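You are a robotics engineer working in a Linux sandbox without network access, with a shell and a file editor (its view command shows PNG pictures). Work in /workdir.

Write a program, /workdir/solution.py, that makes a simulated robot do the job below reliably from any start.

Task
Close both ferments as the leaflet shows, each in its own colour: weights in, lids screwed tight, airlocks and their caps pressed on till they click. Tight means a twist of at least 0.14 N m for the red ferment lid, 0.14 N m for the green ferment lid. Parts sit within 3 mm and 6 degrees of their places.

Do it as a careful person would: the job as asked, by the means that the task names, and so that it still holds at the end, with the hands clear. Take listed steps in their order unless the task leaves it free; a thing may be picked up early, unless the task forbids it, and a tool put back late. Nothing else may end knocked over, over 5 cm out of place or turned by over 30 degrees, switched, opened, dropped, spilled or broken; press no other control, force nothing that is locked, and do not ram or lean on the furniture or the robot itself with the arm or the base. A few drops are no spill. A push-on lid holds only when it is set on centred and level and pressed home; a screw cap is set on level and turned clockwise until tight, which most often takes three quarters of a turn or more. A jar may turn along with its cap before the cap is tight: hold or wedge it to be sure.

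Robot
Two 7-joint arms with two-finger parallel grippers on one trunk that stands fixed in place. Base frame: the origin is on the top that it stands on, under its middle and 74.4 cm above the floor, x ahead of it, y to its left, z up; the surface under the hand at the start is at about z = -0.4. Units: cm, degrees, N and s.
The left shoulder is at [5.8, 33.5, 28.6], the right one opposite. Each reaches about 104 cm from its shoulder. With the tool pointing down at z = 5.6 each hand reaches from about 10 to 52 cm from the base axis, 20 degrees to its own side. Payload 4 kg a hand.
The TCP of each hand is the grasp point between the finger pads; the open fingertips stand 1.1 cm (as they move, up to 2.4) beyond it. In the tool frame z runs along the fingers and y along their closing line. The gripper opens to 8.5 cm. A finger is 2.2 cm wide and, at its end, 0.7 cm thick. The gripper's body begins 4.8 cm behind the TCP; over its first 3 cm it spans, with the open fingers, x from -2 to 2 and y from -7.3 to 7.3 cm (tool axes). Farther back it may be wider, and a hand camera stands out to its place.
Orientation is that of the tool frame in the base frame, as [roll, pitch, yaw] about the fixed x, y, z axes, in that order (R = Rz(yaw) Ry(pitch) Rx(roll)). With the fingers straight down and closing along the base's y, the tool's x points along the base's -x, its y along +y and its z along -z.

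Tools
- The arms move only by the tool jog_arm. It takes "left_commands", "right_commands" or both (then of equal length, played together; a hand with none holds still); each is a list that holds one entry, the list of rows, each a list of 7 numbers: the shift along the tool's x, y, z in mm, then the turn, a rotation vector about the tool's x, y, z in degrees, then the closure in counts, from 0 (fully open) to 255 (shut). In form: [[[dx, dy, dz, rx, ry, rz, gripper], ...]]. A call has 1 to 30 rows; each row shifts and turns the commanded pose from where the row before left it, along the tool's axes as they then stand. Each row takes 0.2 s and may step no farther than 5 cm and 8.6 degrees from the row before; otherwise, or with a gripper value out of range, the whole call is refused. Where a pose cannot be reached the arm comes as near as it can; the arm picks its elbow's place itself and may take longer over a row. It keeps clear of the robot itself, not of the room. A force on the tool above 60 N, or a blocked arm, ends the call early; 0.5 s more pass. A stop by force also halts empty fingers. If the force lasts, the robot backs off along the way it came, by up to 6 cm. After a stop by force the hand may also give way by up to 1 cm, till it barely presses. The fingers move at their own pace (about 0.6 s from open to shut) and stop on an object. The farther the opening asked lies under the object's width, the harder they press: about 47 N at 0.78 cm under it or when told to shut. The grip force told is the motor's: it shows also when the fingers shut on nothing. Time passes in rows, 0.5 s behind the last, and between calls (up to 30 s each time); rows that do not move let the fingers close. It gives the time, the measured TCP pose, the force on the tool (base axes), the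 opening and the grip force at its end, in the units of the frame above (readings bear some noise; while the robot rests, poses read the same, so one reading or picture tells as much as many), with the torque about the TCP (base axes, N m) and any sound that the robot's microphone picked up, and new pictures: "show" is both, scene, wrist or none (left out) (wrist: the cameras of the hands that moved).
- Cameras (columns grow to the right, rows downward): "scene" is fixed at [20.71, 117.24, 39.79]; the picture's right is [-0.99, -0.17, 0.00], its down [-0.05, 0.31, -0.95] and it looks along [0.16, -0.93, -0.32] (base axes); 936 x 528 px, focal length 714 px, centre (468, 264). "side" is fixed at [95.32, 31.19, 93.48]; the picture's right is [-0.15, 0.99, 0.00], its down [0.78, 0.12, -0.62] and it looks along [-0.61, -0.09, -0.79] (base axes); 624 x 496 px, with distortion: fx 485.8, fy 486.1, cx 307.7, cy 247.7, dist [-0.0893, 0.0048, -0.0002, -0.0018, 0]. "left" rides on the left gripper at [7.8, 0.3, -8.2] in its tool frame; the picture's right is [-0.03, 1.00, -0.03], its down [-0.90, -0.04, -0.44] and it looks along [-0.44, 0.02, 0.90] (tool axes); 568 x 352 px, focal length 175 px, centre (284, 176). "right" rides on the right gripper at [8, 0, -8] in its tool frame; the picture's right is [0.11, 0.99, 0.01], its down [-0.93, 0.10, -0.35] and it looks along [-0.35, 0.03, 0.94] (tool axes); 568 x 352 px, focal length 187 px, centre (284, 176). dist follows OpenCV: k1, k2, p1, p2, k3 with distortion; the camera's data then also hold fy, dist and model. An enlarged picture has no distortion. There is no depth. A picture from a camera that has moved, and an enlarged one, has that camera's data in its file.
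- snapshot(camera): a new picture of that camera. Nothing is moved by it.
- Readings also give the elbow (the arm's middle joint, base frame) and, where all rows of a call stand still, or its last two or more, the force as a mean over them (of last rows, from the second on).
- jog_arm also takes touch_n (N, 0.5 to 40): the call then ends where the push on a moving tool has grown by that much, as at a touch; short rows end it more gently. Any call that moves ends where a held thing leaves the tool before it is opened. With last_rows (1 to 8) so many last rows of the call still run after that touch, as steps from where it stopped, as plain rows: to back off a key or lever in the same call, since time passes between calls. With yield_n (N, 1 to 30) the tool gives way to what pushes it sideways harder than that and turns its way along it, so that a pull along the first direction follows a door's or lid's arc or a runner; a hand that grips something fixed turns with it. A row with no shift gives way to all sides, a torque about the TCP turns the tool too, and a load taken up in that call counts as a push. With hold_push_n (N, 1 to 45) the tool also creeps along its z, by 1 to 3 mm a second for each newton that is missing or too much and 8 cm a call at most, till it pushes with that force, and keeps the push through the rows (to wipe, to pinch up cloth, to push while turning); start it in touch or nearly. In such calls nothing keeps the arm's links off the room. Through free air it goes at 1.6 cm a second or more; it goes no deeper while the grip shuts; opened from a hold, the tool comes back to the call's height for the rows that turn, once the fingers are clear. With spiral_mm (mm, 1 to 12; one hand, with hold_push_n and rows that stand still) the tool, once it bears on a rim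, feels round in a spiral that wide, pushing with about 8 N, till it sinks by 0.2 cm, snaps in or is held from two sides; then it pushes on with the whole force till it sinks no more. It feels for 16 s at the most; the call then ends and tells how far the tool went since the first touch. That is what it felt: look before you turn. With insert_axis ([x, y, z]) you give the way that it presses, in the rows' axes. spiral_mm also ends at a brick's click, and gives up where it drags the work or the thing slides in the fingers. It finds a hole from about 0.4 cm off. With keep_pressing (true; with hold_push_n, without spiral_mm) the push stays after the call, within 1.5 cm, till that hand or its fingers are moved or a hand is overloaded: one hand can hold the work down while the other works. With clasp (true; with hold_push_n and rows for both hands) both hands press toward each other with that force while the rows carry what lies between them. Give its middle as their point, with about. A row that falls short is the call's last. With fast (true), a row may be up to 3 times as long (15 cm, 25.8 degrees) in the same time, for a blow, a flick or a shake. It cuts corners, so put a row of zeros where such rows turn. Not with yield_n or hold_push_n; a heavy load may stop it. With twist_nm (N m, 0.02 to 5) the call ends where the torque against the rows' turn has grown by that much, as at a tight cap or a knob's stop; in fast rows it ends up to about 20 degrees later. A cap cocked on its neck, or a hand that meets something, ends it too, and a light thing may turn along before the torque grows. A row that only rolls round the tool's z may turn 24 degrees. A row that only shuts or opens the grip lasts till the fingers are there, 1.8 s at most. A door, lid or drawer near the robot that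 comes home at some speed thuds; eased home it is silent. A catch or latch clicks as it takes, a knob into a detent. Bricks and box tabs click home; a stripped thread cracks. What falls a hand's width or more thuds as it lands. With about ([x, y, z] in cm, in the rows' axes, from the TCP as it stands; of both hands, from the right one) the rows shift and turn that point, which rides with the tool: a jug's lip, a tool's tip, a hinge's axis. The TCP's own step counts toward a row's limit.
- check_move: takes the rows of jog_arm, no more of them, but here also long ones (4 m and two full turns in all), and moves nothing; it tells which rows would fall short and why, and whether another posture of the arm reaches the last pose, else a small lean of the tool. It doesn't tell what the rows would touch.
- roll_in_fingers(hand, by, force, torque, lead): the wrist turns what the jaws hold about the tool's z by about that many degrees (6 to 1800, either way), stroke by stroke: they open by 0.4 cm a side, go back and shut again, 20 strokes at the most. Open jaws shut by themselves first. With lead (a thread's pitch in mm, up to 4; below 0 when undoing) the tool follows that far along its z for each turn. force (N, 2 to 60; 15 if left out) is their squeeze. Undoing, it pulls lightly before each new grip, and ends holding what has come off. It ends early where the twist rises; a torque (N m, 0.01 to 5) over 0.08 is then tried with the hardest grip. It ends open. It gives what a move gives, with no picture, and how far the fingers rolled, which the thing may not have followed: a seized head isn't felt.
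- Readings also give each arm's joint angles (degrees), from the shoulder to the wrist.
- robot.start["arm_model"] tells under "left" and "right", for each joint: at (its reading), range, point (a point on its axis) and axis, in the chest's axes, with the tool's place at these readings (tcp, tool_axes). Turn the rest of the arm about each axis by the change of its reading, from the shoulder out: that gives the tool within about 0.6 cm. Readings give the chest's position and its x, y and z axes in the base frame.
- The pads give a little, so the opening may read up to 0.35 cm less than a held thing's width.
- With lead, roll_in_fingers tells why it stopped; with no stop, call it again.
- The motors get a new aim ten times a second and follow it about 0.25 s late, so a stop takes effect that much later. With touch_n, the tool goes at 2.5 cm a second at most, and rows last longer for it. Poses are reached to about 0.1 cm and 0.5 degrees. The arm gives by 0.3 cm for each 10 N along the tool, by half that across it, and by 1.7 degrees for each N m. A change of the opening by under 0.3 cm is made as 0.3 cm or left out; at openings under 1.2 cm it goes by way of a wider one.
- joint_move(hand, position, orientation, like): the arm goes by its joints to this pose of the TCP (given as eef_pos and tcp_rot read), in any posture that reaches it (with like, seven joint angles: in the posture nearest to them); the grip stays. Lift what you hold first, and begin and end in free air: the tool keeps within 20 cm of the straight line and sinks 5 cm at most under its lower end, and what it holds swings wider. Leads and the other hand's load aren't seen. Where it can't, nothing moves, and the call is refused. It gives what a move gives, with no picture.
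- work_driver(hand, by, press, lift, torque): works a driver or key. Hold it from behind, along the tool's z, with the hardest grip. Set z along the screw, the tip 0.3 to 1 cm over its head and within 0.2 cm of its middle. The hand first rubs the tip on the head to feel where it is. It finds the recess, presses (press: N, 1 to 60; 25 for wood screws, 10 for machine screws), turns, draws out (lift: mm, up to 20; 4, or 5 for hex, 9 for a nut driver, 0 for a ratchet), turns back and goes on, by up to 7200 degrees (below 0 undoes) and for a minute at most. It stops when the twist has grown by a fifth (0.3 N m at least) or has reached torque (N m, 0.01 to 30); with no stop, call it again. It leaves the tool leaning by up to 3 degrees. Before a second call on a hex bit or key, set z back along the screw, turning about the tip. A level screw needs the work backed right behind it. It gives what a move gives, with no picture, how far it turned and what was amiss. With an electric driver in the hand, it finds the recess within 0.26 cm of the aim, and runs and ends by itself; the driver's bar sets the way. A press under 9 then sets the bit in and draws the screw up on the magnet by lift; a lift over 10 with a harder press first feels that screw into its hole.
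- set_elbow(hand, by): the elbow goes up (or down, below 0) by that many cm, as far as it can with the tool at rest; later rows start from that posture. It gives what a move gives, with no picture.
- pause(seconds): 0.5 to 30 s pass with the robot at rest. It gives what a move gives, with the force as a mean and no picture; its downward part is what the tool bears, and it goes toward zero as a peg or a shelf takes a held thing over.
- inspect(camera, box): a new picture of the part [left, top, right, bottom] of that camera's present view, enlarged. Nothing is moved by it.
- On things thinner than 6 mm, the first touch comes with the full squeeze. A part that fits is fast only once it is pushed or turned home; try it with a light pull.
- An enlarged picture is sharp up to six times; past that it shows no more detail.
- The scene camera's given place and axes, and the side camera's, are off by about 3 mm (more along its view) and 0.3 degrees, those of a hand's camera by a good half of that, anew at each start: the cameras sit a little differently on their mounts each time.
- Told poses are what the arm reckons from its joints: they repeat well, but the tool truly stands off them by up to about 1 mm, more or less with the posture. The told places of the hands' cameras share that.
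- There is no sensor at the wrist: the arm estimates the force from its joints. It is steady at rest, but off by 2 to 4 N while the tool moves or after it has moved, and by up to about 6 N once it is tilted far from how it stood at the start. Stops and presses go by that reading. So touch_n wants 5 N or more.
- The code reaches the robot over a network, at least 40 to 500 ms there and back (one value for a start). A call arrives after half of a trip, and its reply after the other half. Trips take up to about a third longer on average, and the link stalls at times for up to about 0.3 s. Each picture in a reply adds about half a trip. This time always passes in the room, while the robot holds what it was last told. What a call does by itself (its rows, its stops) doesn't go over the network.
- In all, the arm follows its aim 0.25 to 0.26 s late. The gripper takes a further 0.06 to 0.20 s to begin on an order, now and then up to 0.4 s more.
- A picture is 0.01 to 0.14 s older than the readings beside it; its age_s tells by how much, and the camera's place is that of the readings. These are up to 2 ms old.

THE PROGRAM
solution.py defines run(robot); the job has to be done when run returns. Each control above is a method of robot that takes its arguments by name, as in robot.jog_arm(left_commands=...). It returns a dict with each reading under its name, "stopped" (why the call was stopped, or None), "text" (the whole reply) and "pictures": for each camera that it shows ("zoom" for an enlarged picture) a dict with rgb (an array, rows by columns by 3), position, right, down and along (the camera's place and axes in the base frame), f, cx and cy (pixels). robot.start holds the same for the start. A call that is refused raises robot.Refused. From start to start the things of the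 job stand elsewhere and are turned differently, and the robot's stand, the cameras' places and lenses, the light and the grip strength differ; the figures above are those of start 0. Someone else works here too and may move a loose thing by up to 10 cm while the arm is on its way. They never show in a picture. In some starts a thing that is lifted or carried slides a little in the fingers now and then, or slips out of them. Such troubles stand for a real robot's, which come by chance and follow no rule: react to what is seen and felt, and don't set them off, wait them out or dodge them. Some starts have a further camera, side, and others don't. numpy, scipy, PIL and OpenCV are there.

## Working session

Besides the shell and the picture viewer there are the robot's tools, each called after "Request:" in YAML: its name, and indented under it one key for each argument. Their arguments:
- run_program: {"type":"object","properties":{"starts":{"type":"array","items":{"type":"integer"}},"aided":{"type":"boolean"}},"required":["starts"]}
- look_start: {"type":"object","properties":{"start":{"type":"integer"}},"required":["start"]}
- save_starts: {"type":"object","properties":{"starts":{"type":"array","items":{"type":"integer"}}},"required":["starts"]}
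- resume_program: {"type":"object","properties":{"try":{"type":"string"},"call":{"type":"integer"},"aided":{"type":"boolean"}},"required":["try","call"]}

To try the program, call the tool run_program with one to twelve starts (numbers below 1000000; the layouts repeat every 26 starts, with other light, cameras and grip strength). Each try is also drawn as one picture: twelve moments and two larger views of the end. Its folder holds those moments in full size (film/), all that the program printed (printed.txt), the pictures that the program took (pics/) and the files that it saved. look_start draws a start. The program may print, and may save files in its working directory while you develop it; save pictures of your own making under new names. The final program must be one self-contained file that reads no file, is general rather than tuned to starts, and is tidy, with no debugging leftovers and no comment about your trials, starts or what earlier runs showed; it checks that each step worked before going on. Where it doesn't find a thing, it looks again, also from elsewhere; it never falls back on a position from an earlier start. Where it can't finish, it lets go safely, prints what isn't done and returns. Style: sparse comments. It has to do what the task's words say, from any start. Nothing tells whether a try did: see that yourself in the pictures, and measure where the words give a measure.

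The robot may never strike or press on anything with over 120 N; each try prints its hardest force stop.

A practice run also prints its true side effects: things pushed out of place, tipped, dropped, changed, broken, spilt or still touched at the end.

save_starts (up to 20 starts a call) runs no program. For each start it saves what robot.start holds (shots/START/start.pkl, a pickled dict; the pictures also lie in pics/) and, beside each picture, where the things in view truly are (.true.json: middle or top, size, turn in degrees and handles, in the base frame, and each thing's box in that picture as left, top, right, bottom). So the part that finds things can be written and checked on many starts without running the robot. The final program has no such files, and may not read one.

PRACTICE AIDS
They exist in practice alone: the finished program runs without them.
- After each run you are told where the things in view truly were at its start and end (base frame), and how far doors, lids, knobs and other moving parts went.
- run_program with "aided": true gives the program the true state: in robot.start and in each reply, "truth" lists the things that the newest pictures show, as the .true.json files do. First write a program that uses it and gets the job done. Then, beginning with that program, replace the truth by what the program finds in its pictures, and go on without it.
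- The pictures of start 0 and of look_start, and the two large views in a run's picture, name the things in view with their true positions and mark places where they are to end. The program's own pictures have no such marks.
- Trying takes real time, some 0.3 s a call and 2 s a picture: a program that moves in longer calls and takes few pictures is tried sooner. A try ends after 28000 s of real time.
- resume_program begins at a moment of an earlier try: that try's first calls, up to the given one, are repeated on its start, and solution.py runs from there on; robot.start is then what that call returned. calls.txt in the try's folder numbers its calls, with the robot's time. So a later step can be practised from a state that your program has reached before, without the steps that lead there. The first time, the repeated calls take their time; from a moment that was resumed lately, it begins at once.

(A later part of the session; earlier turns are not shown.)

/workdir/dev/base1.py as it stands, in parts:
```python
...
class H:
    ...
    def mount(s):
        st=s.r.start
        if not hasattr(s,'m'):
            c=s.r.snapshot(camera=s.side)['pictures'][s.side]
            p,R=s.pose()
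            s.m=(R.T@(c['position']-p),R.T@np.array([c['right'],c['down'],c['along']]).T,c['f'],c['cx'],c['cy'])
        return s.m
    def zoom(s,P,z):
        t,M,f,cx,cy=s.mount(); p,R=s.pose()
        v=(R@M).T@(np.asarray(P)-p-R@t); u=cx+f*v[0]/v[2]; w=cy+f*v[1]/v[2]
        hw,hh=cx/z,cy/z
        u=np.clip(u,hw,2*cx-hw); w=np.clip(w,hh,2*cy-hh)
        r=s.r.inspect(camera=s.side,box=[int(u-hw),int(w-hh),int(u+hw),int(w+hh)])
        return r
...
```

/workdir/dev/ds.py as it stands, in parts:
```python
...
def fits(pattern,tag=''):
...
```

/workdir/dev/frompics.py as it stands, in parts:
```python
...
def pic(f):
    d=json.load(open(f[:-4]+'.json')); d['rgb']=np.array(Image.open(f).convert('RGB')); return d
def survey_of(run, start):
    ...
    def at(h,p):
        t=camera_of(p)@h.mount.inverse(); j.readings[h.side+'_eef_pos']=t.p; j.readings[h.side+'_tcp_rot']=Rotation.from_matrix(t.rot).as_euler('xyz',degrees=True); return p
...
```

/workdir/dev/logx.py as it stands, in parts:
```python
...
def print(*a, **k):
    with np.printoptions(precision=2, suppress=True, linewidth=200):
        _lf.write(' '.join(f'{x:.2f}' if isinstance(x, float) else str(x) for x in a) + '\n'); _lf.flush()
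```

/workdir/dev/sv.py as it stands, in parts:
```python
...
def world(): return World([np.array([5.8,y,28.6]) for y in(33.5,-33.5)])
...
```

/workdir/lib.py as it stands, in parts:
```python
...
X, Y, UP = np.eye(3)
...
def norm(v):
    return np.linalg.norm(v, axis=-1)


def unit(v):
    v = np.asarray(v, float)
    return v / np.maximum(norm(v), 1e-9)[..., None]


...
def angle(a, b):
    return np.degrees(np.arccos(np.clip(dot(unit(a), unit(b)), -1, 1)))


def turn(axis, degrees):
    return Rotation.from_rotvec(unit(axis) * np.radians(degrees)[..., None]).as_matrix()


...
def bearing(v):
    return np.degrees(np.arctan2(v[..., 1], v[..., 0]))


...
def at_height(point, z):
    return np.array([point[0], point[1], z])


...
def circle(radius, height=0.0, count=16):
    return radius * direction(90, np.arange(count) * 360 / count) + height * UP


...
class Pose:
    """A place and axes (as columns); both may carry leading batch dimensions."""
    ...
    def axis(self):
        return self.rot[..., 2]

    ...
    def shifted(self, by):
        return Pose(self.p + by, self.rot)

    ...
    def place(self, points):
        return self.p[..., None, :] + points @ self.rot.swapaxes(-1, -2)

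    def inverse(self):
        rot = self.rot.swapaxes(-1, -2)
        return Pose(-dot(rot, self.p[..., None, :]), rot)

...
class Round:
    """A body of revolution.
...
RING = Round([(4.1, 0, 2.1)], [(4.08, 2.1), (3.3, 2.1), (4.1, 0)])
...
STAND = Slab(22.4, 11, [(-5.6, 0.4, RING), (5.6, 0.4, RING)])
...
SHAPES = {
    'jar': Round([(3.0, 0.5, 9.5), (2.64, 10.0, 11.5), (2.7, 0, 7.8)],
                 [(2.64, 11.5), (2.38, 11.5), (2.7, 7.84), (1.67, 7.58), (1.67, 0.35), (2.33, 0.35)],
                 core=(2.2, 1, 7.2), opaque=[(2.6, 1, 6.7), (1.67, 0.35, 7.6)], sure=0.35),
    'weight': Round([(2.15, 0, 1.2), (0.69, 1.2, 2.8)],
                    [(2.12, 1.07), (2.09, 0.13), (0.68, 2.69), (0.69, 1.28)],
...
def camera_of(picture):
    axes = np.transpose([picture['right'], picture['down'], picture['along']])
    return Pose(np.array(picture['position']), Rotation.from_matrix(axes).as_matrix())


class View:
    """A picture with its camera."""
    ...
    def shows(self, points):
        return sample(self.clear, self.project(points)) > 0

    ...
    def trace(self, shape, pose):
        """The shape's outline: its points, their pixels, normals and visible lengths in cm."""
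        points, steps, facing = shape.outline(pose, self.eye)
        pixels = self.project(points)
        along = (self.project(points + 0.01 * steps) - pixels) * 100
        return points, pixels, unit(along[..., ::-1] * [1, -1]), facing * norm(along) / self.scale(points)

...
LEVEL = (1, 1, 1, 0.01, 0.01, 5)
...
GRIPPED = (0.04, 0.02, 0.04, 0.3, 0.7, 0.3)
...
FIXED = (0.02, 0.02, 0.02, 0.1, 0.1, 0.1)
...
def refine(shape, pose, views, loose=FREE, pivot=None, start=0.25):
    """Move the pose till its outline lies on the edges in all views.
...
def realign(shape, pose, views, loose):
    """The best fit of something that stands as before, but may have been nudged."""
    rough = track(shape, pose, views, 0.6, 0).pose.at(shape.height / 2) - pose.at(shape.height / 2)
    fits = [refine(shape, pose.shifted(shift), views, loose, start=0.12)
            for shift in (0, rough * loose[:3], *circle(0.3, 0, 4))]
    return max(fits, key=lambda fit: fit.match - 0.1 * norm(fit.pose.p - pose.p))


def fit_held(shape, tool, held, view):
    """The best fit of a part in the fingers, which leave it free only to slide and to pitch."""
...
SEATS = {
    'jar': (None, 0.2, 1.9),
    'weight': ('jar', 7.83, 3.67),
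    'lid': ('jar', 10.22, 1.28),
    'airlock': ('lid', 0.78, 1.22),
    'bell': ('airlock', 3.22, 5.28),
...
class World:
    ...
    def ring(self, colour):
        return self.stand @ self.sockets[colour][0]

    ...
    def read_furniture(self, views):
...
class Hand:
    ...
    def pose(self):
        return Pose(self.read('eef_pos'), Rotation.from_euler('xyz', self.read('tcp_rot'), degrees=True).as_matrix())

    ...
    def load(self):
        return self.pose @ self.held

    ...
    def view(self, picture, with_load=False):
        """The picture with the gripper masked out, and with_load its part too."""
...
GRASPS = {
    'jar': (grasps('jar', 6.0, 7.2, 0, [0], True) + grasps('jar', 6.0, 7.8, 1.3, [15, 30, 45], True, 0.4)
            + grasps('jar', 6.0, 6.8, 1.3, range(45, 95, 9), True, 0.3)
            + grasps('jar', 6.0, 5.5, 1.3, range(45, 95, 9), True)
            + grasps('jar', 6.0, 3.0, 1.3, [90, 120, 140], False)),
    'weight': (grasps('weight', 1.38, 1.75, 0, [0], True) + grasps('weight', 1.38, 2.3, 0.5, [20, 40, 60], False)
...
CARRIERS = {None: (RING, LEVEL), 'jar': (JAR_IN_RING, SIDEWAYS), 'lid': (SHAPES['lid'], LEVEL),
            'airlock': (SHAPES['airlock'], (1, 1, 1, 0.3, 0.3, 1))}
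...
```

```bash
cd /workdir && cat > dev/ringset.py <<'EOF'
import sys; sys.path.insert(0,'dev')
from frompics import *
def ringset(run, s, true):
    start=pickle.load(open(f'shots/{s}/start.pkl','rb'))
    j,pans,tr=survey_of(run,start); j.world.read_furniture(pans)
    w=j.world; out=[]
    T=Pose(np.array([true[0],true[1],true[2]-1.65]),turn(UP,true[3]))
    print('stand',w.stand.p,bearing(w.stand.rot[:,0]),'true',T.p,true[3])
    h=j.hands[1]; ring=w.ring('green'); tring=min([T@p for p,_ in STAND.sockets],key=lambda r:norm(r.p-ring.p))
    fs=sorted(glob.glob(f'runs/{run}/pics/*zoom.png'),key=lambda f:int(f.split('/')[-1].split('_')[0]))
    prev=None
    for i,f in enumerate(fs):
        d=json.load(open(f[:-4]+'.json')); c=camera_of(d); l=c.inverse().place(ring.at(1)[None])[0]
        px=d['f']*l[:2]/l[2]+[d['cx'],d['cy']]
        if 0<l[2]<32 and norm(px-[253,157])<60 and d['down'][2]>0.8:
            p=pic(f); t=c@h.mount.inverse(); j.readings['right_eef_pos']=t.p; j.readings['right_tcp_rot']=Rotation.from_matrix(t.rot).as_euler('xyz',degrees=True); j.readings['right_gripper_width']=6
            v=h.view(p)
            if prev and prev[0]==i-1: out.append((f.split('/')[-1],[prev[1],v])); prev=None
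            else: prev=(i,v)
    return dict(stand=w.stand,ring=ring,true=tring,pairs=out)
D=[ringset('066_start342',342,(23.1,-17.5,0.8,-128)),ringset('063_start334',334,(17.8,-11.1,1.0,-107))]
pickle.dump(D,open('data/rings.pkl','wb'))
for d in D:
    print('prior err',d['ring'].p-d['true'].p)
    for n,vs in d['pairs']:
        f=realign(RING,d['ring'],vs,LEVEL); print(n,'%.2f'%f.match,f.pose.p-d['true'].p,'grain',[round(v.grain,1) for v in vs],[ (v.eye-d['ring'].p).round() for v in vs])
EOF
./py dev/ringset.py
```

```text
stand [ 23.01 -17.45  -0.81] -128.10631709848948 true [ 23.1  -17.5   -0.85] -128
stand [ 17.77 -10.95  -0.79] -106.57269200612686 true [ 17.8  -11.1   -0.65] -107
prior err [-0.1   0.06  0.04]
prior err [ 0.01  0.14 -0.14]
```

```bash
cd /workdir && python3 -c "
from PIL import Image; print(Image.open('runs/066_start342/pics/157_zoom.png').size)"; sed -i 's/norm(px-\[253,157\])<60/norm(px-np.array(Image.open(f).size)\/2)<130 and d["f"]>400/' dev/ringset.py; cat runs/066_start342/pics/157_zoom.json | tr -d ' \n'; echo; sed -i 's/    prev=None$/    prev=None; print(ring.p)/' dev/ringset.py; ./py dev/ringset.py
```

```text
(568, 352)
{"position":[25.09,-43.9,11.57],"right":[-0.7873,-0.616,0.027],"down":[-0.0837,0.1503,0.9851],"along":[-0.6109,0.7733,-0.1699],"f":1009.6,"cx":770.8,"cy":500.5,"age_s":0.041}
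stand [ 23.01 -17.45  -0.81] -128.10631709848948 true [ 23.1  -17.5   -0.85] -128
[ 19.87 -22.1    0.39]
stand [ 17.77 -10.95  -0.79] -106.57269200612686 true [ 17.8  -11.1   -0.65] -107
[ 16.56 -16.43   0.41]
prior err [-0.1   0.06  0.04]
159_zoom.png 0.48 [ 0.01 -0.09  0.02] grain [3.4, 3.6] [array([  5., -22.,  11.]), array([ 15., -16.,  17.])]
270_zoom.png 0.51 [ 0.01 -0.07  0.03] grain [3.5, 3.7] [array([  5., -22.,  11.]), array([ 15., -16.,  17.])]
378_zoom.png 0.50 [ 0.   -0.09  0.01] grain [3.4, 3.9] [array([  5., -22.,  11.]), array([ 15., -16.,  17.])]
488_zoom.png 0.49 [ 0.02 -0.1   0.01] grain [3.5, 3.3] [array([  5., -22.,  11.]), array([ 15., -16.,  17.])]
593_zoom.png 0.50 [-0.   -0.1   0.01] grain [3.5, 3.6] [array([  5., -22.,  11.]), array([ 15., -16.,  17.])]
697_zoom.png 0.51 [ 0.02 -0.1   0.02] grain [3.7, 3.7] [array([  5., -22.,  11.]), array([ 15., -16.,  16.])]
799_zoom.png 0.50 [ 0.01 -0.12  0.02] grain [3.5, 3.7] [array([  5., -22.,  11.]), array([ 15., -16.,  16.])]
905_zoom.png 0.50 [ 0.01 -0.1   0.  ] grain [3.5, 3.4] [array([  5., -22.,  11.]), array([ 15., -16.,  17.])]
prior err [ 0.01  0.14 -0.14]
157_zoom.png 0.64 [-0.04 -0.07 -0.07] grain [2.8, 3.0] [array([20., -6., 17.]), array([ 10., -14.,  12.])]
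171_zoom.png 0.64 [ 0.02 -0.08 -0.1 ] grain [2.7, 3.1] [array([20., -6., 17.]), array([ 10., -14.,  12.])]
182_zoom.png 0.63 [ 0.03 -0.17 -0.09] grain [2.8, 3.0] [array([21., -6., 17.]), array([ 10., -14.,  12.])]
230_zoom.png 0.63 [ 0.18 -0.24 -0.09] grain [2.8, 2.8] [array([20., -6., 17.]), array([ 10., -14.,  11.])]
```

```bash
cd /workdir && cat > tmp/t.py <<'EOF'
import pickle,glob,re,collections
from lib import *
np.set_printoptions(precision=2,suppress=True,linewidth=200)
D=pickle.load(open('data/rings.pkl','rb'))
for d in D:
    vs=d['pairs'][0][1]
    for r in (1.0,1.5,2.5,4):
        fs=[realign(RING,d['ring'].shifted(s),vs,LEVEL) for s in circle(r,0,8)]
        print(r,[(round(float(f.match),2),round(float(norm(f.pose.p-d['true'].p)),1)) for f in fs])
M=collections.defaultdict(list)
for fn in sorted(glob.glob('runs/0*/log.txt')):
    if fn<'runs/022': continue
    cur=None
    for l in open(fn,errors='ignore'):
        m=re.match(r'\[(\d+) .*== (\w+) ferment.s (\w+)',l)
        if m: cur=m[3]
        m=re.match(r' +(carrier|load|seated|confirm|taken)(.*?) m ((?:\d\.\d\d ?)+)',l)
        if m and cur and 'EXC' not in m[2] and 'False' not in m[2]: M[m[1],cur].append(float(m[3].split()[0 if m[1]=='confirm' else -1]))
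for k in sorted(M):
    sure=(CARRIERS[SEATS[k[1]][0]][0] if k[0]=='carrier' else SHAPES[k[1]]).sure*dict(carrier=1,load=.85,seated=.75,confirm=1,taken=.6)[k[0]]
    v=np.array(M[k]); print(k,len(v),'thr %.2f'%sure,'low',np.sort(v)[:3],'med %.2f sd %.2f z %.1f'%(np.median(v),v.std(),(np.median(v)-sure)/v.std()))
EOF
./py tmp/t.py
```

```text
1.0 [(0.48, 0.1), (0.48, 0.1), (0.48, 0.1), (0.36, 0.1), (0.48, 0.1), (0.48, 0.1), (0.48, 0.1), (0.48, 0.1)]
1.5 [(0.14, 1.3), (0.1, 1.4), (0.29, 0.3), (0.48, 0.1), (0.23, 1.1), (0.14, 1.4), (0.19, 1.7), (0.23, 0.9)]
2.5 [(0.12, 2.6), (0.11, 2.5), (0.09, 2.8), (0.12, 2.6), (0.13, 2.6), (0.08, 2.6), (0.15, 2.3), (0.12, 2.3)]
4 [(0.1, 4.1), (0.15, 3.9), (0.09, 3.8), (0.13, 3.7), (0.09, 4.0), (0.06, 4.1), (0.08, 3.9), (0.13, 3.9)]
1.0 [(0.24, 0.8), (0.17, 1.1), (0.64, 0.1), (0.64, 0.1), (0.64, 0.1), (0.64, 0.1), (0.64, 0.1), (0.64, 0.1)]
1.5 [(0.17, 1.6), (0.16, 1.6), (0.14, 1.5), (0.64, 0.1), (0.3, 0.9), (0.3, 1.6), (0.21, 1.4), (0.25, 0.8)]
2.5 [(0.2, 2.6), (0.13, 2.5), (0.13, 3.0), (0.14, 2.8), (0.11, 2.5), (0.1, 2.4), (0.16, 2.2), (0.19, 2.4)]
4 [(0.16, 3.9), (0.15, 4.2), (0.11, 4.2), (0.23, 4.2), (0.11, 4.1), (0.08, 4.0), (0.14, 3.8), (0.2, 3.6)]
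('carrier', 'airlock') 75 thr 0.55 low [0.64 0.72 0.72] med 0.84 sd 0.06 z 4.5
('carrier', 'bell') 76 thr 0.45 low [0.49 0.58 0.59] med 0.83 sd 0.09 z 4.2
('carrier', 'cap') 76 thr 0.45 low [0.78 0.79 0.79] med 0.87 sd 0.03 z 13.1
('carrier', 'jar') 82 thr 0.55 low [0.58 0.62 0.62] med 0.71 sd 0.04 z 3.9
('carrier', 'lid') 76 thr 0.35 low [0.44 0.47 0.47] med 0.59 sd 0.06 z 3.9
('carrier', 'weight') 75 thr 0.35 low [0.46 0.48 0.49] med 0.57 sd 0.05 z 4.6
('confirm', 'airlock') 82 thr 0.45 low [0.28 0.28 0.3 ] med 0.44 sd 0.22 z -0.0
('confirm', 'bell') 81 thr 0.55 low [0.59 0.6  0.6 ] med 0.65 sd 0.08 z 1.3
('confirm', 'cap') 116 thr 0.55 low [0.36 0.38 0.4 ] med 0.51 sd 0.10 z -0.4
('confirm', 'jar') 87 thr 0.35 low [0.3 0.3 0.3] med 0.63 sd 0.11 z 2.6
('confirm', 'lid') 121 thr 0.55 low [0.24 0.25 0.29] med 0.87 sd 0.11 z 3.0
('confirm', 'weight') 120 thr 0.55 low [0.25 0.25 0.25] med 0.85 sd 0.15 z 2.0
('load', 'airlock') 75 thr 0.38 low [0.47 0.51 0.53] med 0.66 sd 0.09 z 2.9
('load', 'bell') 76 thr 0.47 low [0.53 0.54 0.56] med 0.70 sd 0.08 z 3.0
('load', 'cap') 111 thr 0.47 low [0.64 0.65 0.7 ] med 0.78 sd 0.04 z 8.3
('load', 'jar') 83 thr 0.30 low [0.36 0.38 0.4 ] med 0.50 sd 0.06 z 3.3
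('load', 'lid') 112 thr 0.47 low [0.71 0.71 0.71] med 0.85 sd 0.04 z 9.2
('load', 'weight') 114 thr 0.47 low [0.53 0.58 0.6 ] med 0.81 sd 0.07 z 5.1
('seated', 'bell') 99 thr 0.41 low [0.56 0.57 0.58] med 0.65 sd 0.04 z 6.7
('seated', 'cap') 76 thr 0.41 low [0.74 0.74 0.74] med 0.81 sd 0.03 z 15.4
('seated', 'jar') 76 thr 0.26 low [0.4  0.44 0.48] med 0.68 sd 0.09 z 4.6
('seated', 'weight') 75 thr 0.41 low [0.64 0.65 0.67] med 0.77 sd 0.04 z 8.5
('taken', 'airlock') 75 thr 0.27 low [0.61 0.62 0.62] med 0.73 sd 0.09 z 5.1
('taken', 'bell') 78 thr 0.33 low [0.59 0.69 0.73] med 0.81 sd 0.04 z 11.3
('taken', 'cap') 111 thr 0.33 low [0.67 0.68 0.69] med 0.76 sd 0.04 z 9.9
('taken', 'jar') 78 thr 0.21 low [0.4  0.41 0.41] med 0.57 sd 0.07 z 5.3
('taken', 'lid') 113 thr 0.33 low [0.79 0.8  0.8 ] med 0.86 sd 0.03 z 17.3
('taken', 'weight') 116 thr 0.33 low [0.62 0.64 0.69] med 0.85 sd 0.05 z 9.5
```

```bash
cd /workdir; cat > tmp/t.py <<'EOF'
import sys; sys.path.insert(0,'dev')
from frompics import *
run='063_start334'
start=pickle.load(open('shots/334/start.pkl','rb'))
j,pans,tr=survey_of(run,start); h=j.hands[1]; print('corr',h.correction.p)
def V(n,w):
    p=pic(f'runs/{run}/pics/{n}_zoom.png'); t=camera_of(p)@h.mount.inverse(); j.readings['right_eef_pos']=t.p; j.readings['right_tcp_rot']=Rotation.from_matrix(t.rot).as_euler('xyz',degrees=True); j.readings['right_gripper_width']=w
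    return h.view(p),t
S=SHAPES['jar']; true=Pose(np.array([24.5,-50.7,0.55]))
vs=[V(n,8.5)[0] for n in (137,139,141,144)]
for k in (vs[:3],vs[1:]): f=refine(S,true,k,LEVEL,start=.1); print('loc',f.pose.p-true.p,f.match)
v,t=V(149,8.2); print('above',t.p,angle(t.axis,-UP), 'miss', (t.inverse()@true).p)
ims=[]
for g in GRASPS['jar']:
    d=(t.inverse()@true).p-g.held.p
    if angle(g.held.axis,(t.inverse()@true).axis)<3 and abs(d[0])<.4: G=g; print('grasp',g.held.p,d)
held=G.held
for n in (160,173,184,192):
    v,t=V(n,5.98); f=fit_held(S,t,held,v); new=t.inverse()@f.pose
    un=refine(S,t@G.held,[v],FIXED,t,.05)
    print(n,'%.2f (nominal %.2f)'%(f.match,un.match),new.p-G.held.p,'world',t.rot@(new.p-G.held.p),angle(new.axis,G.held.axis),'foot',f.pose.p); held=new
    im=cv2.resize(v.rgb[...,::-1],None,fx=3,fy=3,interpolation=cv2.INTER_CUBIC)
    P,px,_,l=v.trace(S,f.pose)
    for q in px[(l>0)&v.shows(P)]: cv2.circle(im,tuple(int(x) for x in q*3+1.5),2,(255,0,0),-1)
    ims.append(im[250:1000,600:1100])
cv2.imwrite('tmp/a.png',np.hstack(ims[:3]))
EOF
./py tmp/t.py
```

```text
corr [-0.1  -0.09 -0.21]
loc [ 0.05 -0.07 -0.1 ] 0.6505797730768806
loc [ 0.06 -0.1  -0.08] 0.6390855860554477
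above [ 28.87 -55.2   10.49] 54.23931591789488 miss [ 4.4  -0.17 10.89]
grasp [ 4.45 -0.    3.8 ] [-0.05 -0.17  7.09]
160 0.57 (nominal 0.45) [-0.18  0.04  0.24] world [-0.27  0.12  0.01] 1.6814983206694347 foot [ 16.26 -16.48   5.13]
173 0.60 (nominal 0.46) [-0.22  0.05  0.27] world [-0.33  0.14  0.01] 2.130092684829857 foot [ 16.51 -16.68   5.04]
184 0.60 (nominal 0.47) [-0.24  0.07  0.28] world [-0.35  0.13  0.02] 2.316512510941468 foot [ 16.55 -16.85   5.02]
192 0.61 (nominal 0.47) [-0.24  0.08  0.28] world [-0.36  0.12  0.02] 2.3788001851506193 foot [ 16.47 -16.92   5.75]
```

View /workdir/tmp/a.png

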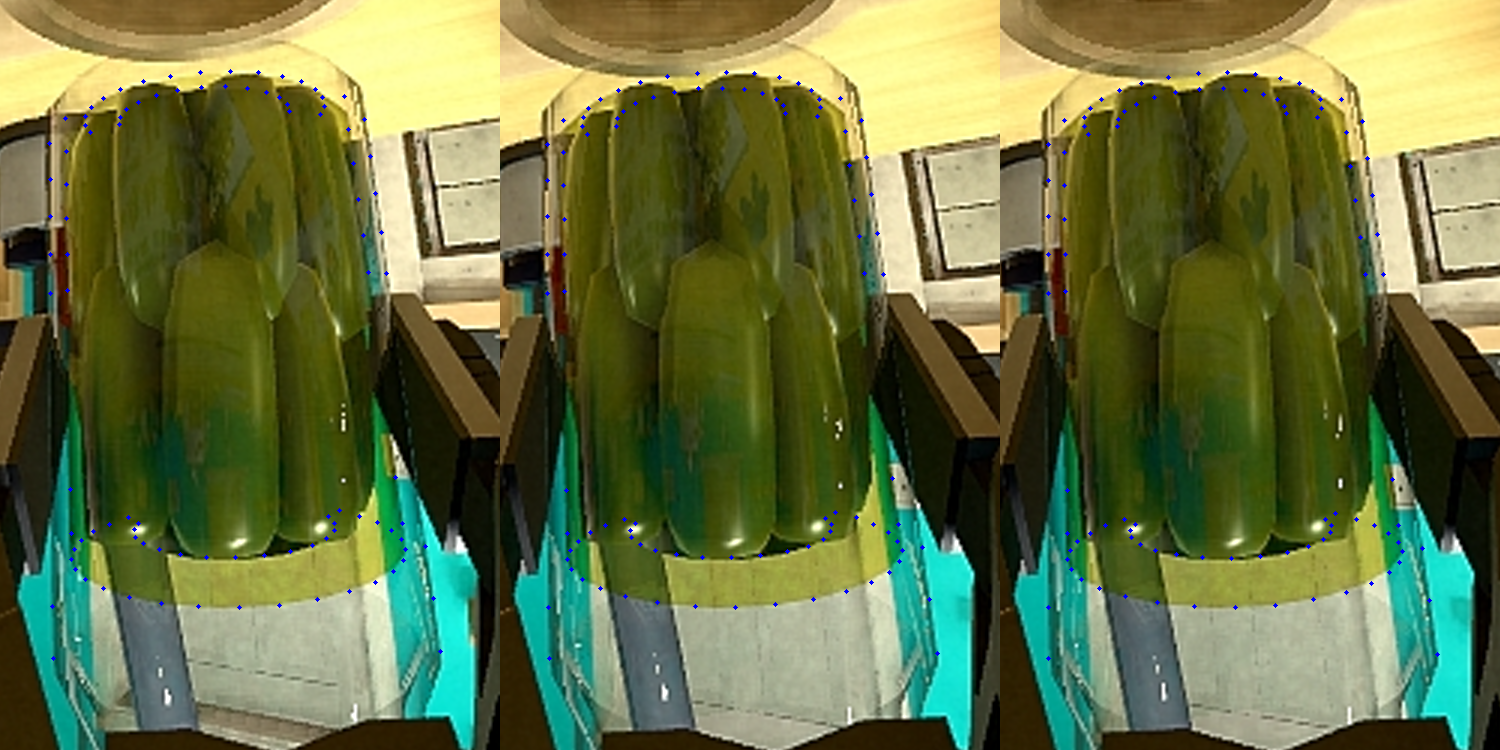

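```bash
cd /workdir; cat >> tmp/t.py <<'EOF'
v,t=V(160,5.98); un=refine(S,t@G.held,[v],GRIPPED,t,.12); new=t.inverse()@un.pose; print('unmoved',un.match,t.rot@(new.p-G.held.p),angle(new.axis,G.held.axis))
pickle.dump([(t,G.held,v)],open('data/held334.pkl','wb'))
EOF
./py tmp/t.py | tail -1
cat > tmp/t2.py <<'EOF'
import pickle,glob
from lib import *
np.set_printoptions(precision=2,suppress=True,linewidth=200)
def recs(fn):
    f=open(fn,'rb')
    while True:
        try: yield pickle.load(f)
        except Exception: return
P=lambda d: Pose(np.array(d['p']),np.array(d['rot']))
out=[]
for fn in sorted(glob.glob('runs/0*/fits.pkl')):
    if fn<'runs/020': continue
    for r in recs(fn):
        if r['tag']!='held-jar' or not r.get('prior') or not r['truth']: continue
        name='chilli jar' if r['part'].startswith('red') else 'gherkin jar'
        if name not in r['truth']: continue
        d=r['views'][0]; v=View(dict(d,rgb=cv2.imdecode(d['rgb'],1))); v.clear=cv2.imdecode(d['clear'],0)
        tool=P(r['tool']); out.append((fn[5:-9],name,tool,tool.inverse()@P(r['prior']),v,r['truth'][name][0]))
pickle.dump(out,open('data/heldjars.pkl','wb')); print(len(out))
S=SHAPES['jar']
for run,name,tool,held,v,t in out:
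    if tool.rot[2,0]>-0.3: continue
    f=fit_held(S,tool,held,v); un=refine(S,tool@held,[v],GRIPPED,tool,.12); pr=tool@held; a=unit(at_height(tool.axis,0))
    e=lambda p:'%5.2f %4.1f'%((p.at(5.75)-t['centre'])@a,np.degrees(p.axis@a))
    print(run,name[0],'lean %d'%angle(tool.axis,-UP),'tilt',t['tilt'],'prior',e(pr),'| un',e(un.pose),'%.2f'%un.match,'| fit',e(f.pose),'%.2f'%f.match,'foot moved %.2f'%((f.pose.p-pr.p)@a))
EOF
./py tmp/t2.py
```

```text
unmoved 0.49249318906637796 [-0.06  0.02 -0.05] 0.35820777723697284
93
020_start4 g lean 54 tilt 0 prior -0.09 -0.3 | un -0.11 -0.1 0.51 | fit -0.11 -0.1 0.51 foot moved -0.05
020_start8 c lean 54 tilt 1 prior  0.00 -0.0 | un  0.06 -0.8 0.59 | fit  0.06 -0.8 0.59 foot moved 0.13
022_start11 c lean 54 tilt 1 prior  0.03 -0.2 | un  0.08 -1.0 0.58 | fit  0.25  1.6 0.64 foot moved 0.04
022_start14 c lean 53 tilt 1 prior -0.07  0.2 | un  0.01 -1.1 0.63 | fit  0.05 -1.3 0.66 foot moved 0.26
022_start15 g lean 54 tilt 0 prior -0.05 -0.0 | un -0.05 -0.0 0.47 | fit -0.05 -0.0 0.47 foot moved 0.01
023_start11 c lean 54 tilt 1 prior  0.10 -0.2 | un  0.14 -0.7 0.58 | fit  0.16 -1.1 0.64 foot moved 0.14
023_start19 c lean 63 tilt 2 prior  0.23 -0.2 | un  0.19 -0.2 0.55 | fit  0.19 -0.2 0.55 foot moved -0.04
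023_start3 c lean 53 tilt 1 prior  0.14  0.0 | un  0.14 -0.2 0.51 | fit  0.14 -0.2 0.51 foot moved 0.03
023_start3 c lean 53 tilt 1 prior  0.13  0.1 | un  0.14 -0.2 0.52 | fit  0.14 -0.2 0.52 foot moved 0.04
023_start53 c lean 53 tilt 0 prior -0.09  0.1 | un -0.06 -0.0 0.50 | fit  0.13 -1.3 0.60 foot moved 0.36
023_start60 c lean 53 tilt 0 prior  0.01  0.3 | un  0.02 -0.4 0.48 | fit  0.19 -1.3 0.57 foot moved 0.35
023_start60 c lean 52 tilt 1 prior  0.20 -0.1 | un  0.19  0.1 0.58 | fit  0.26  1.1 0.64 foot moved -0.06
026_start22 g lean 54 tilt 0 prior -0.05 -0.2 | un -0.03  0.2 0.50 | fit -0.03  0.2 0.50 foot moved -0.02
026_start23 c lean 30 tilt 0 prior -0.01 -0.1 | un -0.00 -0.1 0.61 | fit -0.00 -0.1 0.61 foot moved 0.00
026_start24 c lean 53 tilt 1 prior -0.14  0.3 | un -0.09 -0.1 0.47 | fit  0.02  0.3 0.52 foot moved 0.16
030_start22 g lean 54 tilt 1 prior -0.09 -0.0 | un -0.06 -0.2 0.47 | fit  0.12 -2.9 0.54 foot moved 0.50
030_start22 g lean 51 tilt 3 prior  0.10 -0.1 | un  0.10  0.2 0.56 | fit  0.10  0.2 0.56 foot moved -0.03
030_start22 g lean 51 tilt 3 prior  0.33  0.2 | un  0.25  1.2 0.44 | fit  0.18  1.3 0.49 foot moved -0.25
030_start23 c lean 30 tilt 1 prior -0.06 -0.0 | un -0.04 -0.0 0.60 | fit -0.04 -0.0 0.60 foot moved 0.03
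030_start24 c lean 62 tilt 1 prior  0.18  0.2 | un  0.15  0.6 0.38 | fit  0.15  0.6 0.38 foot moved -0.06
030_start48 g lean 53 tilt 0 prior -0.00  0.0 | un  0.01 -0.5 0.50 | fit  0.09 -2.5 0.55 foot moved 0.35
030_start48 g lean 51 tilt 3 prior -0.05  0.2 | un -0.01 -0.2 0.50 | fit -0.01 -0.2 0.50 foot moved 0.07
030_start49 c lean 29 tilt 0 prior -0.10  0.2 | un -0.10  0.3 0.65 | fit -0.10  0.3 0.65 foot moved -0.00
030_start50 c lean 53 tilt 1 prior  0.15  0.1 | un  0.20 -1.0 0.56 | fit  0.21 -1.7 0.60 foot moved 0.23
040_start205 c lean 30 tilt 0 prior  0.13 -0.1 | un  0.11  0.0 0.57 | fit  0.11  0.0 0.57 foot moved -0.03
048_start256 g lean 53 tilt 0 prior -0.09  0.1 | un -0.06 -0.2 0.46 | fit -0.06 -0.2 0.46 foot moved 0.06
048_start257 c lean 30 tilt 0 prior -0.03 -0.1 | un -0.05 -0.1 0.63 | fit -0.05 -0.1 0.63 foot moved -0.02
058_start205 c lean 30 tilt 0 prior  0.13 -0.2 | un  0.10 -0.3 0.55 | fit  0.10 -0.3 0.55 foot moved -0.01
058_start303 c lean 72 tilt 0 prior  0.09 -0.0 | un  0.12  0.2 0.43 | fit  0.12  0.2 0.43 foot moved 0.01
058_start308 g lean 53 tilt 1 prior  0.03  0.1 | un  0.07 -0.8 0.57 | fit  0.12 -1.4 0.60 foot moved 0.24
058_start60 c lean 53 tilt 1 prior -0.02  0.2 | un -0.00 -0.0 0.55 | fit  0.19 -1.0 0.61 foot moved 0.33
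064_start326 c lean 54 tilt 0 prior -0.00 -0.1 | un  0.07 -1.1 0.57 | fit  0.10 -1.5 0.62 foot moved 0.25
064_start327 g lean 54 tilt 0 prior -0.18 -0.1 | un -0.19 -0.2 0.52 | fit -0.19 -0.2 0.52 foot moved 0.00
065_start323 c lean 53 tilt 1 prior  0.17  0.3 | un  0.19  0.1 0.55 | fit  0.19  0.1 0.55 foot moved 0.04
065_start329 c lean 72 tilt 1 prior  0.25 -0.0 | un  0.22  0.5 0.50 | fit  0.22  0.5 0.50 foot moved -0.08
065_start334 g lean 54 tilt 0 prior -0.05 -0.2 | un -0.06 -0.5 0.55 | fit -0.06 -0.5 0.55 foot moved 0.03
```

```bash
cd /workdir && cat > dev/heldvar.py <<'EOF'
import pickle,sys
from lib import *
from multiprocessing import Pool
cv2.setNumThreads(1)
np.set_printoptions(precision=2,suppress=True,linewidth=200)
D=pickle.load(open('data/heldjars.pkl','rb'))
for t,h,v in pickle.load(open('data/held334.pkl','rb')): D.append(('334','g',t,h,v,dict(centre=(t@h).at(5.75),tilt=0)))
B=[(3.0, 0.5, 9.5), (2.64, 10.0, 11.5)]; TOP=[(2.64, 11.5), (2.38, 11.5), (2.7, 7.84), (1.67, 7.58)]; BOT=[(1.67, 0.35), (2.33, 0.35)]
def J(b,r): return Round(B+b,TOP+r,core=(2.2, 1, 7.2), opaque=[(2.6, 1, 6.7), (1.67, 0.35, 7.6)], sure=0.35)
VAR=eval(sys.argv[1])
def one(a):
    k,i=a; run,name,tool,held,v,t=D[i]; pr=tool@held
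    f=fit_held(VAR[k],tool,held,v)
    still=t['tilt']<=1 and norm(pr.at(5.75)-t['centre'])<.25
    return still,tool.rot[2,0]<-.6,norm((f.pose.p-pr.p)[:2]),norm((f.pose.at(5.75)-t['centre'])[:2]),abs(f.pose.at(5.75)-t['centre'])[2],f.match,abs(angle(f.pose.axis,UP)-t['tilt'])
with Pool(2) as p:
  for k in VAR:
    r=np.array(p.map(one,[(k,i) for i in range(len(D))])); s,u=r[:,0]>0,r[:,1]>0
    print(k,*['| %s %d foot %.2f/%.2f mid %.2f/%.2f z %.2f/%.2f tilt %.1f m %.2f/%.2f'%(n,m.sum(),*[x for c in (2,3,4) for x in (np.sqrt((r[m,c]**2).mean()),r[m,c].max())],np.sqrt((r[m,6]**2).mean()),r[m,5].mean(),r[m,5].min()) for n,m in (('under',s&u),('other',s&~u),('slid',~s))],sep='\n  ',flush=True)
EOF
OMP_NUM_THREADS=1 OPENBLAS_NUM_THREADS=1 ./py dev/heldvar.py "dict(A=J([(2.7,0,7.8)],BOT),B=J([(2.5,0.8,7)],BOT),C=J([],BOT),D=J([],[(2.7,0)]),E=J([(2.5,0.8,7)],[(2.7,0),(2.2,.4)]),F=J([(2.5,0.8,7)],[(1.67,.35)]))"
```

```text
A
  | under 26 foot 0.21/0.50 mid 0.15/0.26 z 0.07/0.18 tilt 0.9 m 0.55/0.38
  | other 60 foot 0.05/0.10 mid 0.10/0.20 z 0.06/0.13 tilt 0.4 m 0.52/0.42
  | slid 8 foot 0.12/0.25 mid 0.16/0.22 z 0.06/0.11 tilt 1.6 m 0.53/0.49
B
  | under 26 foot 0.27/0.45 mid 0.18/0.29 z 0.04/0.08 tilt 1.1 m 0.56/0.40
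  | other 60 foot 0.04/0.11 mid 0.10/0.20 z 0.06/0.14 tilt 0.4 m 0.48/0.40
  | slid 8 foot 0.11/0.23 mid 0.15/0.21 z 0.06/0.11 tilt 1.6 m 0.53/0.50
C
  | under 26 foot 0.29/0.52 mid 0.16/0.24 z 0.05/0.11 tilt 1.3 m 0.57/0.39
  | other 60 foot 0.04/0.11 mid 0.10/0.20 z 0.06/0.13 tilt 0.4 m 0.48/0.40
  | slid 8 foot 0.11/0.23 mid 0.15/0.21 z 0.06/0.11 tilt 1.7 m 0.51/0.49
D
  | under 26 foot 0.30/1.19 mid 0.17/0.68 z 0.09/0.33 tilt 1.1 m 0.51/0.37
  | other 60 foot 0.08/0.16 mid 0.11/0.23 z 0.06/0.13 tilt 0.5 m 0.47/0.37
  | slid 8 foot 0.31/0.63 mid 0.41/0.79 z 0.13/0.28 tilt 1.7 m 0.52/0.45
E
  | under 26 foot 0.13/0.23 mid 0.09/0.18 z 0.06/0.14 tilt 0.7 m 0.51/0.36
  | other 60 foot 0.07/0.16 mid 0.11/0.24 z 0.06/0.13 tilt 0.5 m 0.46/0.37
  | slid 8 foot 0.21/0.45 mid 0.17/0.31 z 0.04/0.06 tilt 1.4 m 0.49/0.45
F
  | under 26 foot 0.16/0.34 mid 0.12/0.21 z 0.08/0.16 tilt 0.8 m 0.56/0.42
  | other 60 foot 0.04/0.10 mid 0.10/0.20 z 0.06/0.13 tilt 0.4 m 0.50/0.41
  | slid 8 foot 0.09/0.18 mid 0.20/0.40 z 0.07/0.13 tilt 1.6 m 0.53/0.49
```

```bash
cd /workdir; OMP_NUM_THREADS=1 OPENBLAS_NUM_THREADS=1 ./py dev/heldvar.py "dict(G=J([(2.7,0,7.8)],[(1.67,.35),(2.2,.4)]),H=J([(2.7,0,7.8)],[(1.67,.35),(2.2,.5)]),I=J([(2.7,0,7.8)],[(1.67,.35),(2.33,.5)]),K=J([(2.7,0,7.8)],[(1.67,.35),(2.33,.6)]),L=J([(2.7,0,7.8)],[(1.67,.35),(2.33,.5),(2.7,0)]),M=J([(2.7,0,7.8)],[(1.67,.35),(2.33,.35),(2.7,0)]))"
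```

```text
G
  | under 26 foot 0.14/0.35 mid 0.11/0.20 z 0.07/0.17 tilt 0.8 m 0.55/0.39
  | other 60 foot 0.05/0.09 mid 0.10/0.20 z 0.06/0.13 tilt 0.4 m 0.53/0.44
  | slid 8 foot 0.24/0.64 mid 0.15/0.22 z 0.07/0.13 tilt 1.4 m 0.54/0.47
H
  | under 26 foot 0.09/0.25 mid 0.11/0.27 z 0.09/0.15 tilt 0.5 m 0.57/0.36
  | other 60 foot 0.05/0.09 mid 0.10/0.20 z 0.06/0.13 tilt 0.4 m 0.53/0.44
  | slid 8 foot 0.26/0.63 mid 0.12/0.18 z 0.06/0.11 tilt 1.4 m 0.55/0.51
I
  | under 26 foot 0.12/0.39 mid 0.10/0.18 z 0.07/0.13 tilt 0.7 m 0.56/0.37
  | other 60 foot 0.04/0.09 mid 0.10/0.20 z 0.06/0.13 tilt 0.4 m 0.52/0.43
  | slid 8 foot 0.20/0.52 mid 0.14/0.22 z 0.06/0.11 tilt 1.4 m 0.54/0.48
K
  | under 26 foot 0.10/0.25 mid 0.11/0.26 z 0.10/0.17 tilt 0.4 m 0.58/0.35
  | other 60 foot 0.05/0.09 mid 0.10/0.20 z 0.06/0.13 tilt 0.4 m 0.53/0.44
  | slid 8 foot 0.26/0.64 mid 0.15/0.23 z 0.08/0.12 tilt 1.1 m 0.54/0.46
L
  | under 26 foot 0.11/0.29 mid 0.09/0.19 z 0.07/0.13 tilt 0.6 m 0.52/0.37
  | other 60 foot 0.07/0.15 mid 0.11/0.21 z 0.06/0.13 tilt 0.5 m 0.49/0.39
  | slid 8 foot 0.21/0.48 mid 0.14/0.23 z 0.05/0.07 tilt 1.4 m 0.50/0.49
M
  | under 26 foot 0.16/0.43 mid 0.14/0.31 z 0.07/0.18 tilt 1.1 m 0.50/0.33
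  | other 60 foot 0.08/0.17 mid 0.11/0.23 z 0.06/0.13 tilt 0.5 m 0.48/0.38
  | slid 8 foot 0.09/0.19 mid 0.22/0.42 z 0.08/0.14 tilt 1.8 m 0.48/0.44
```

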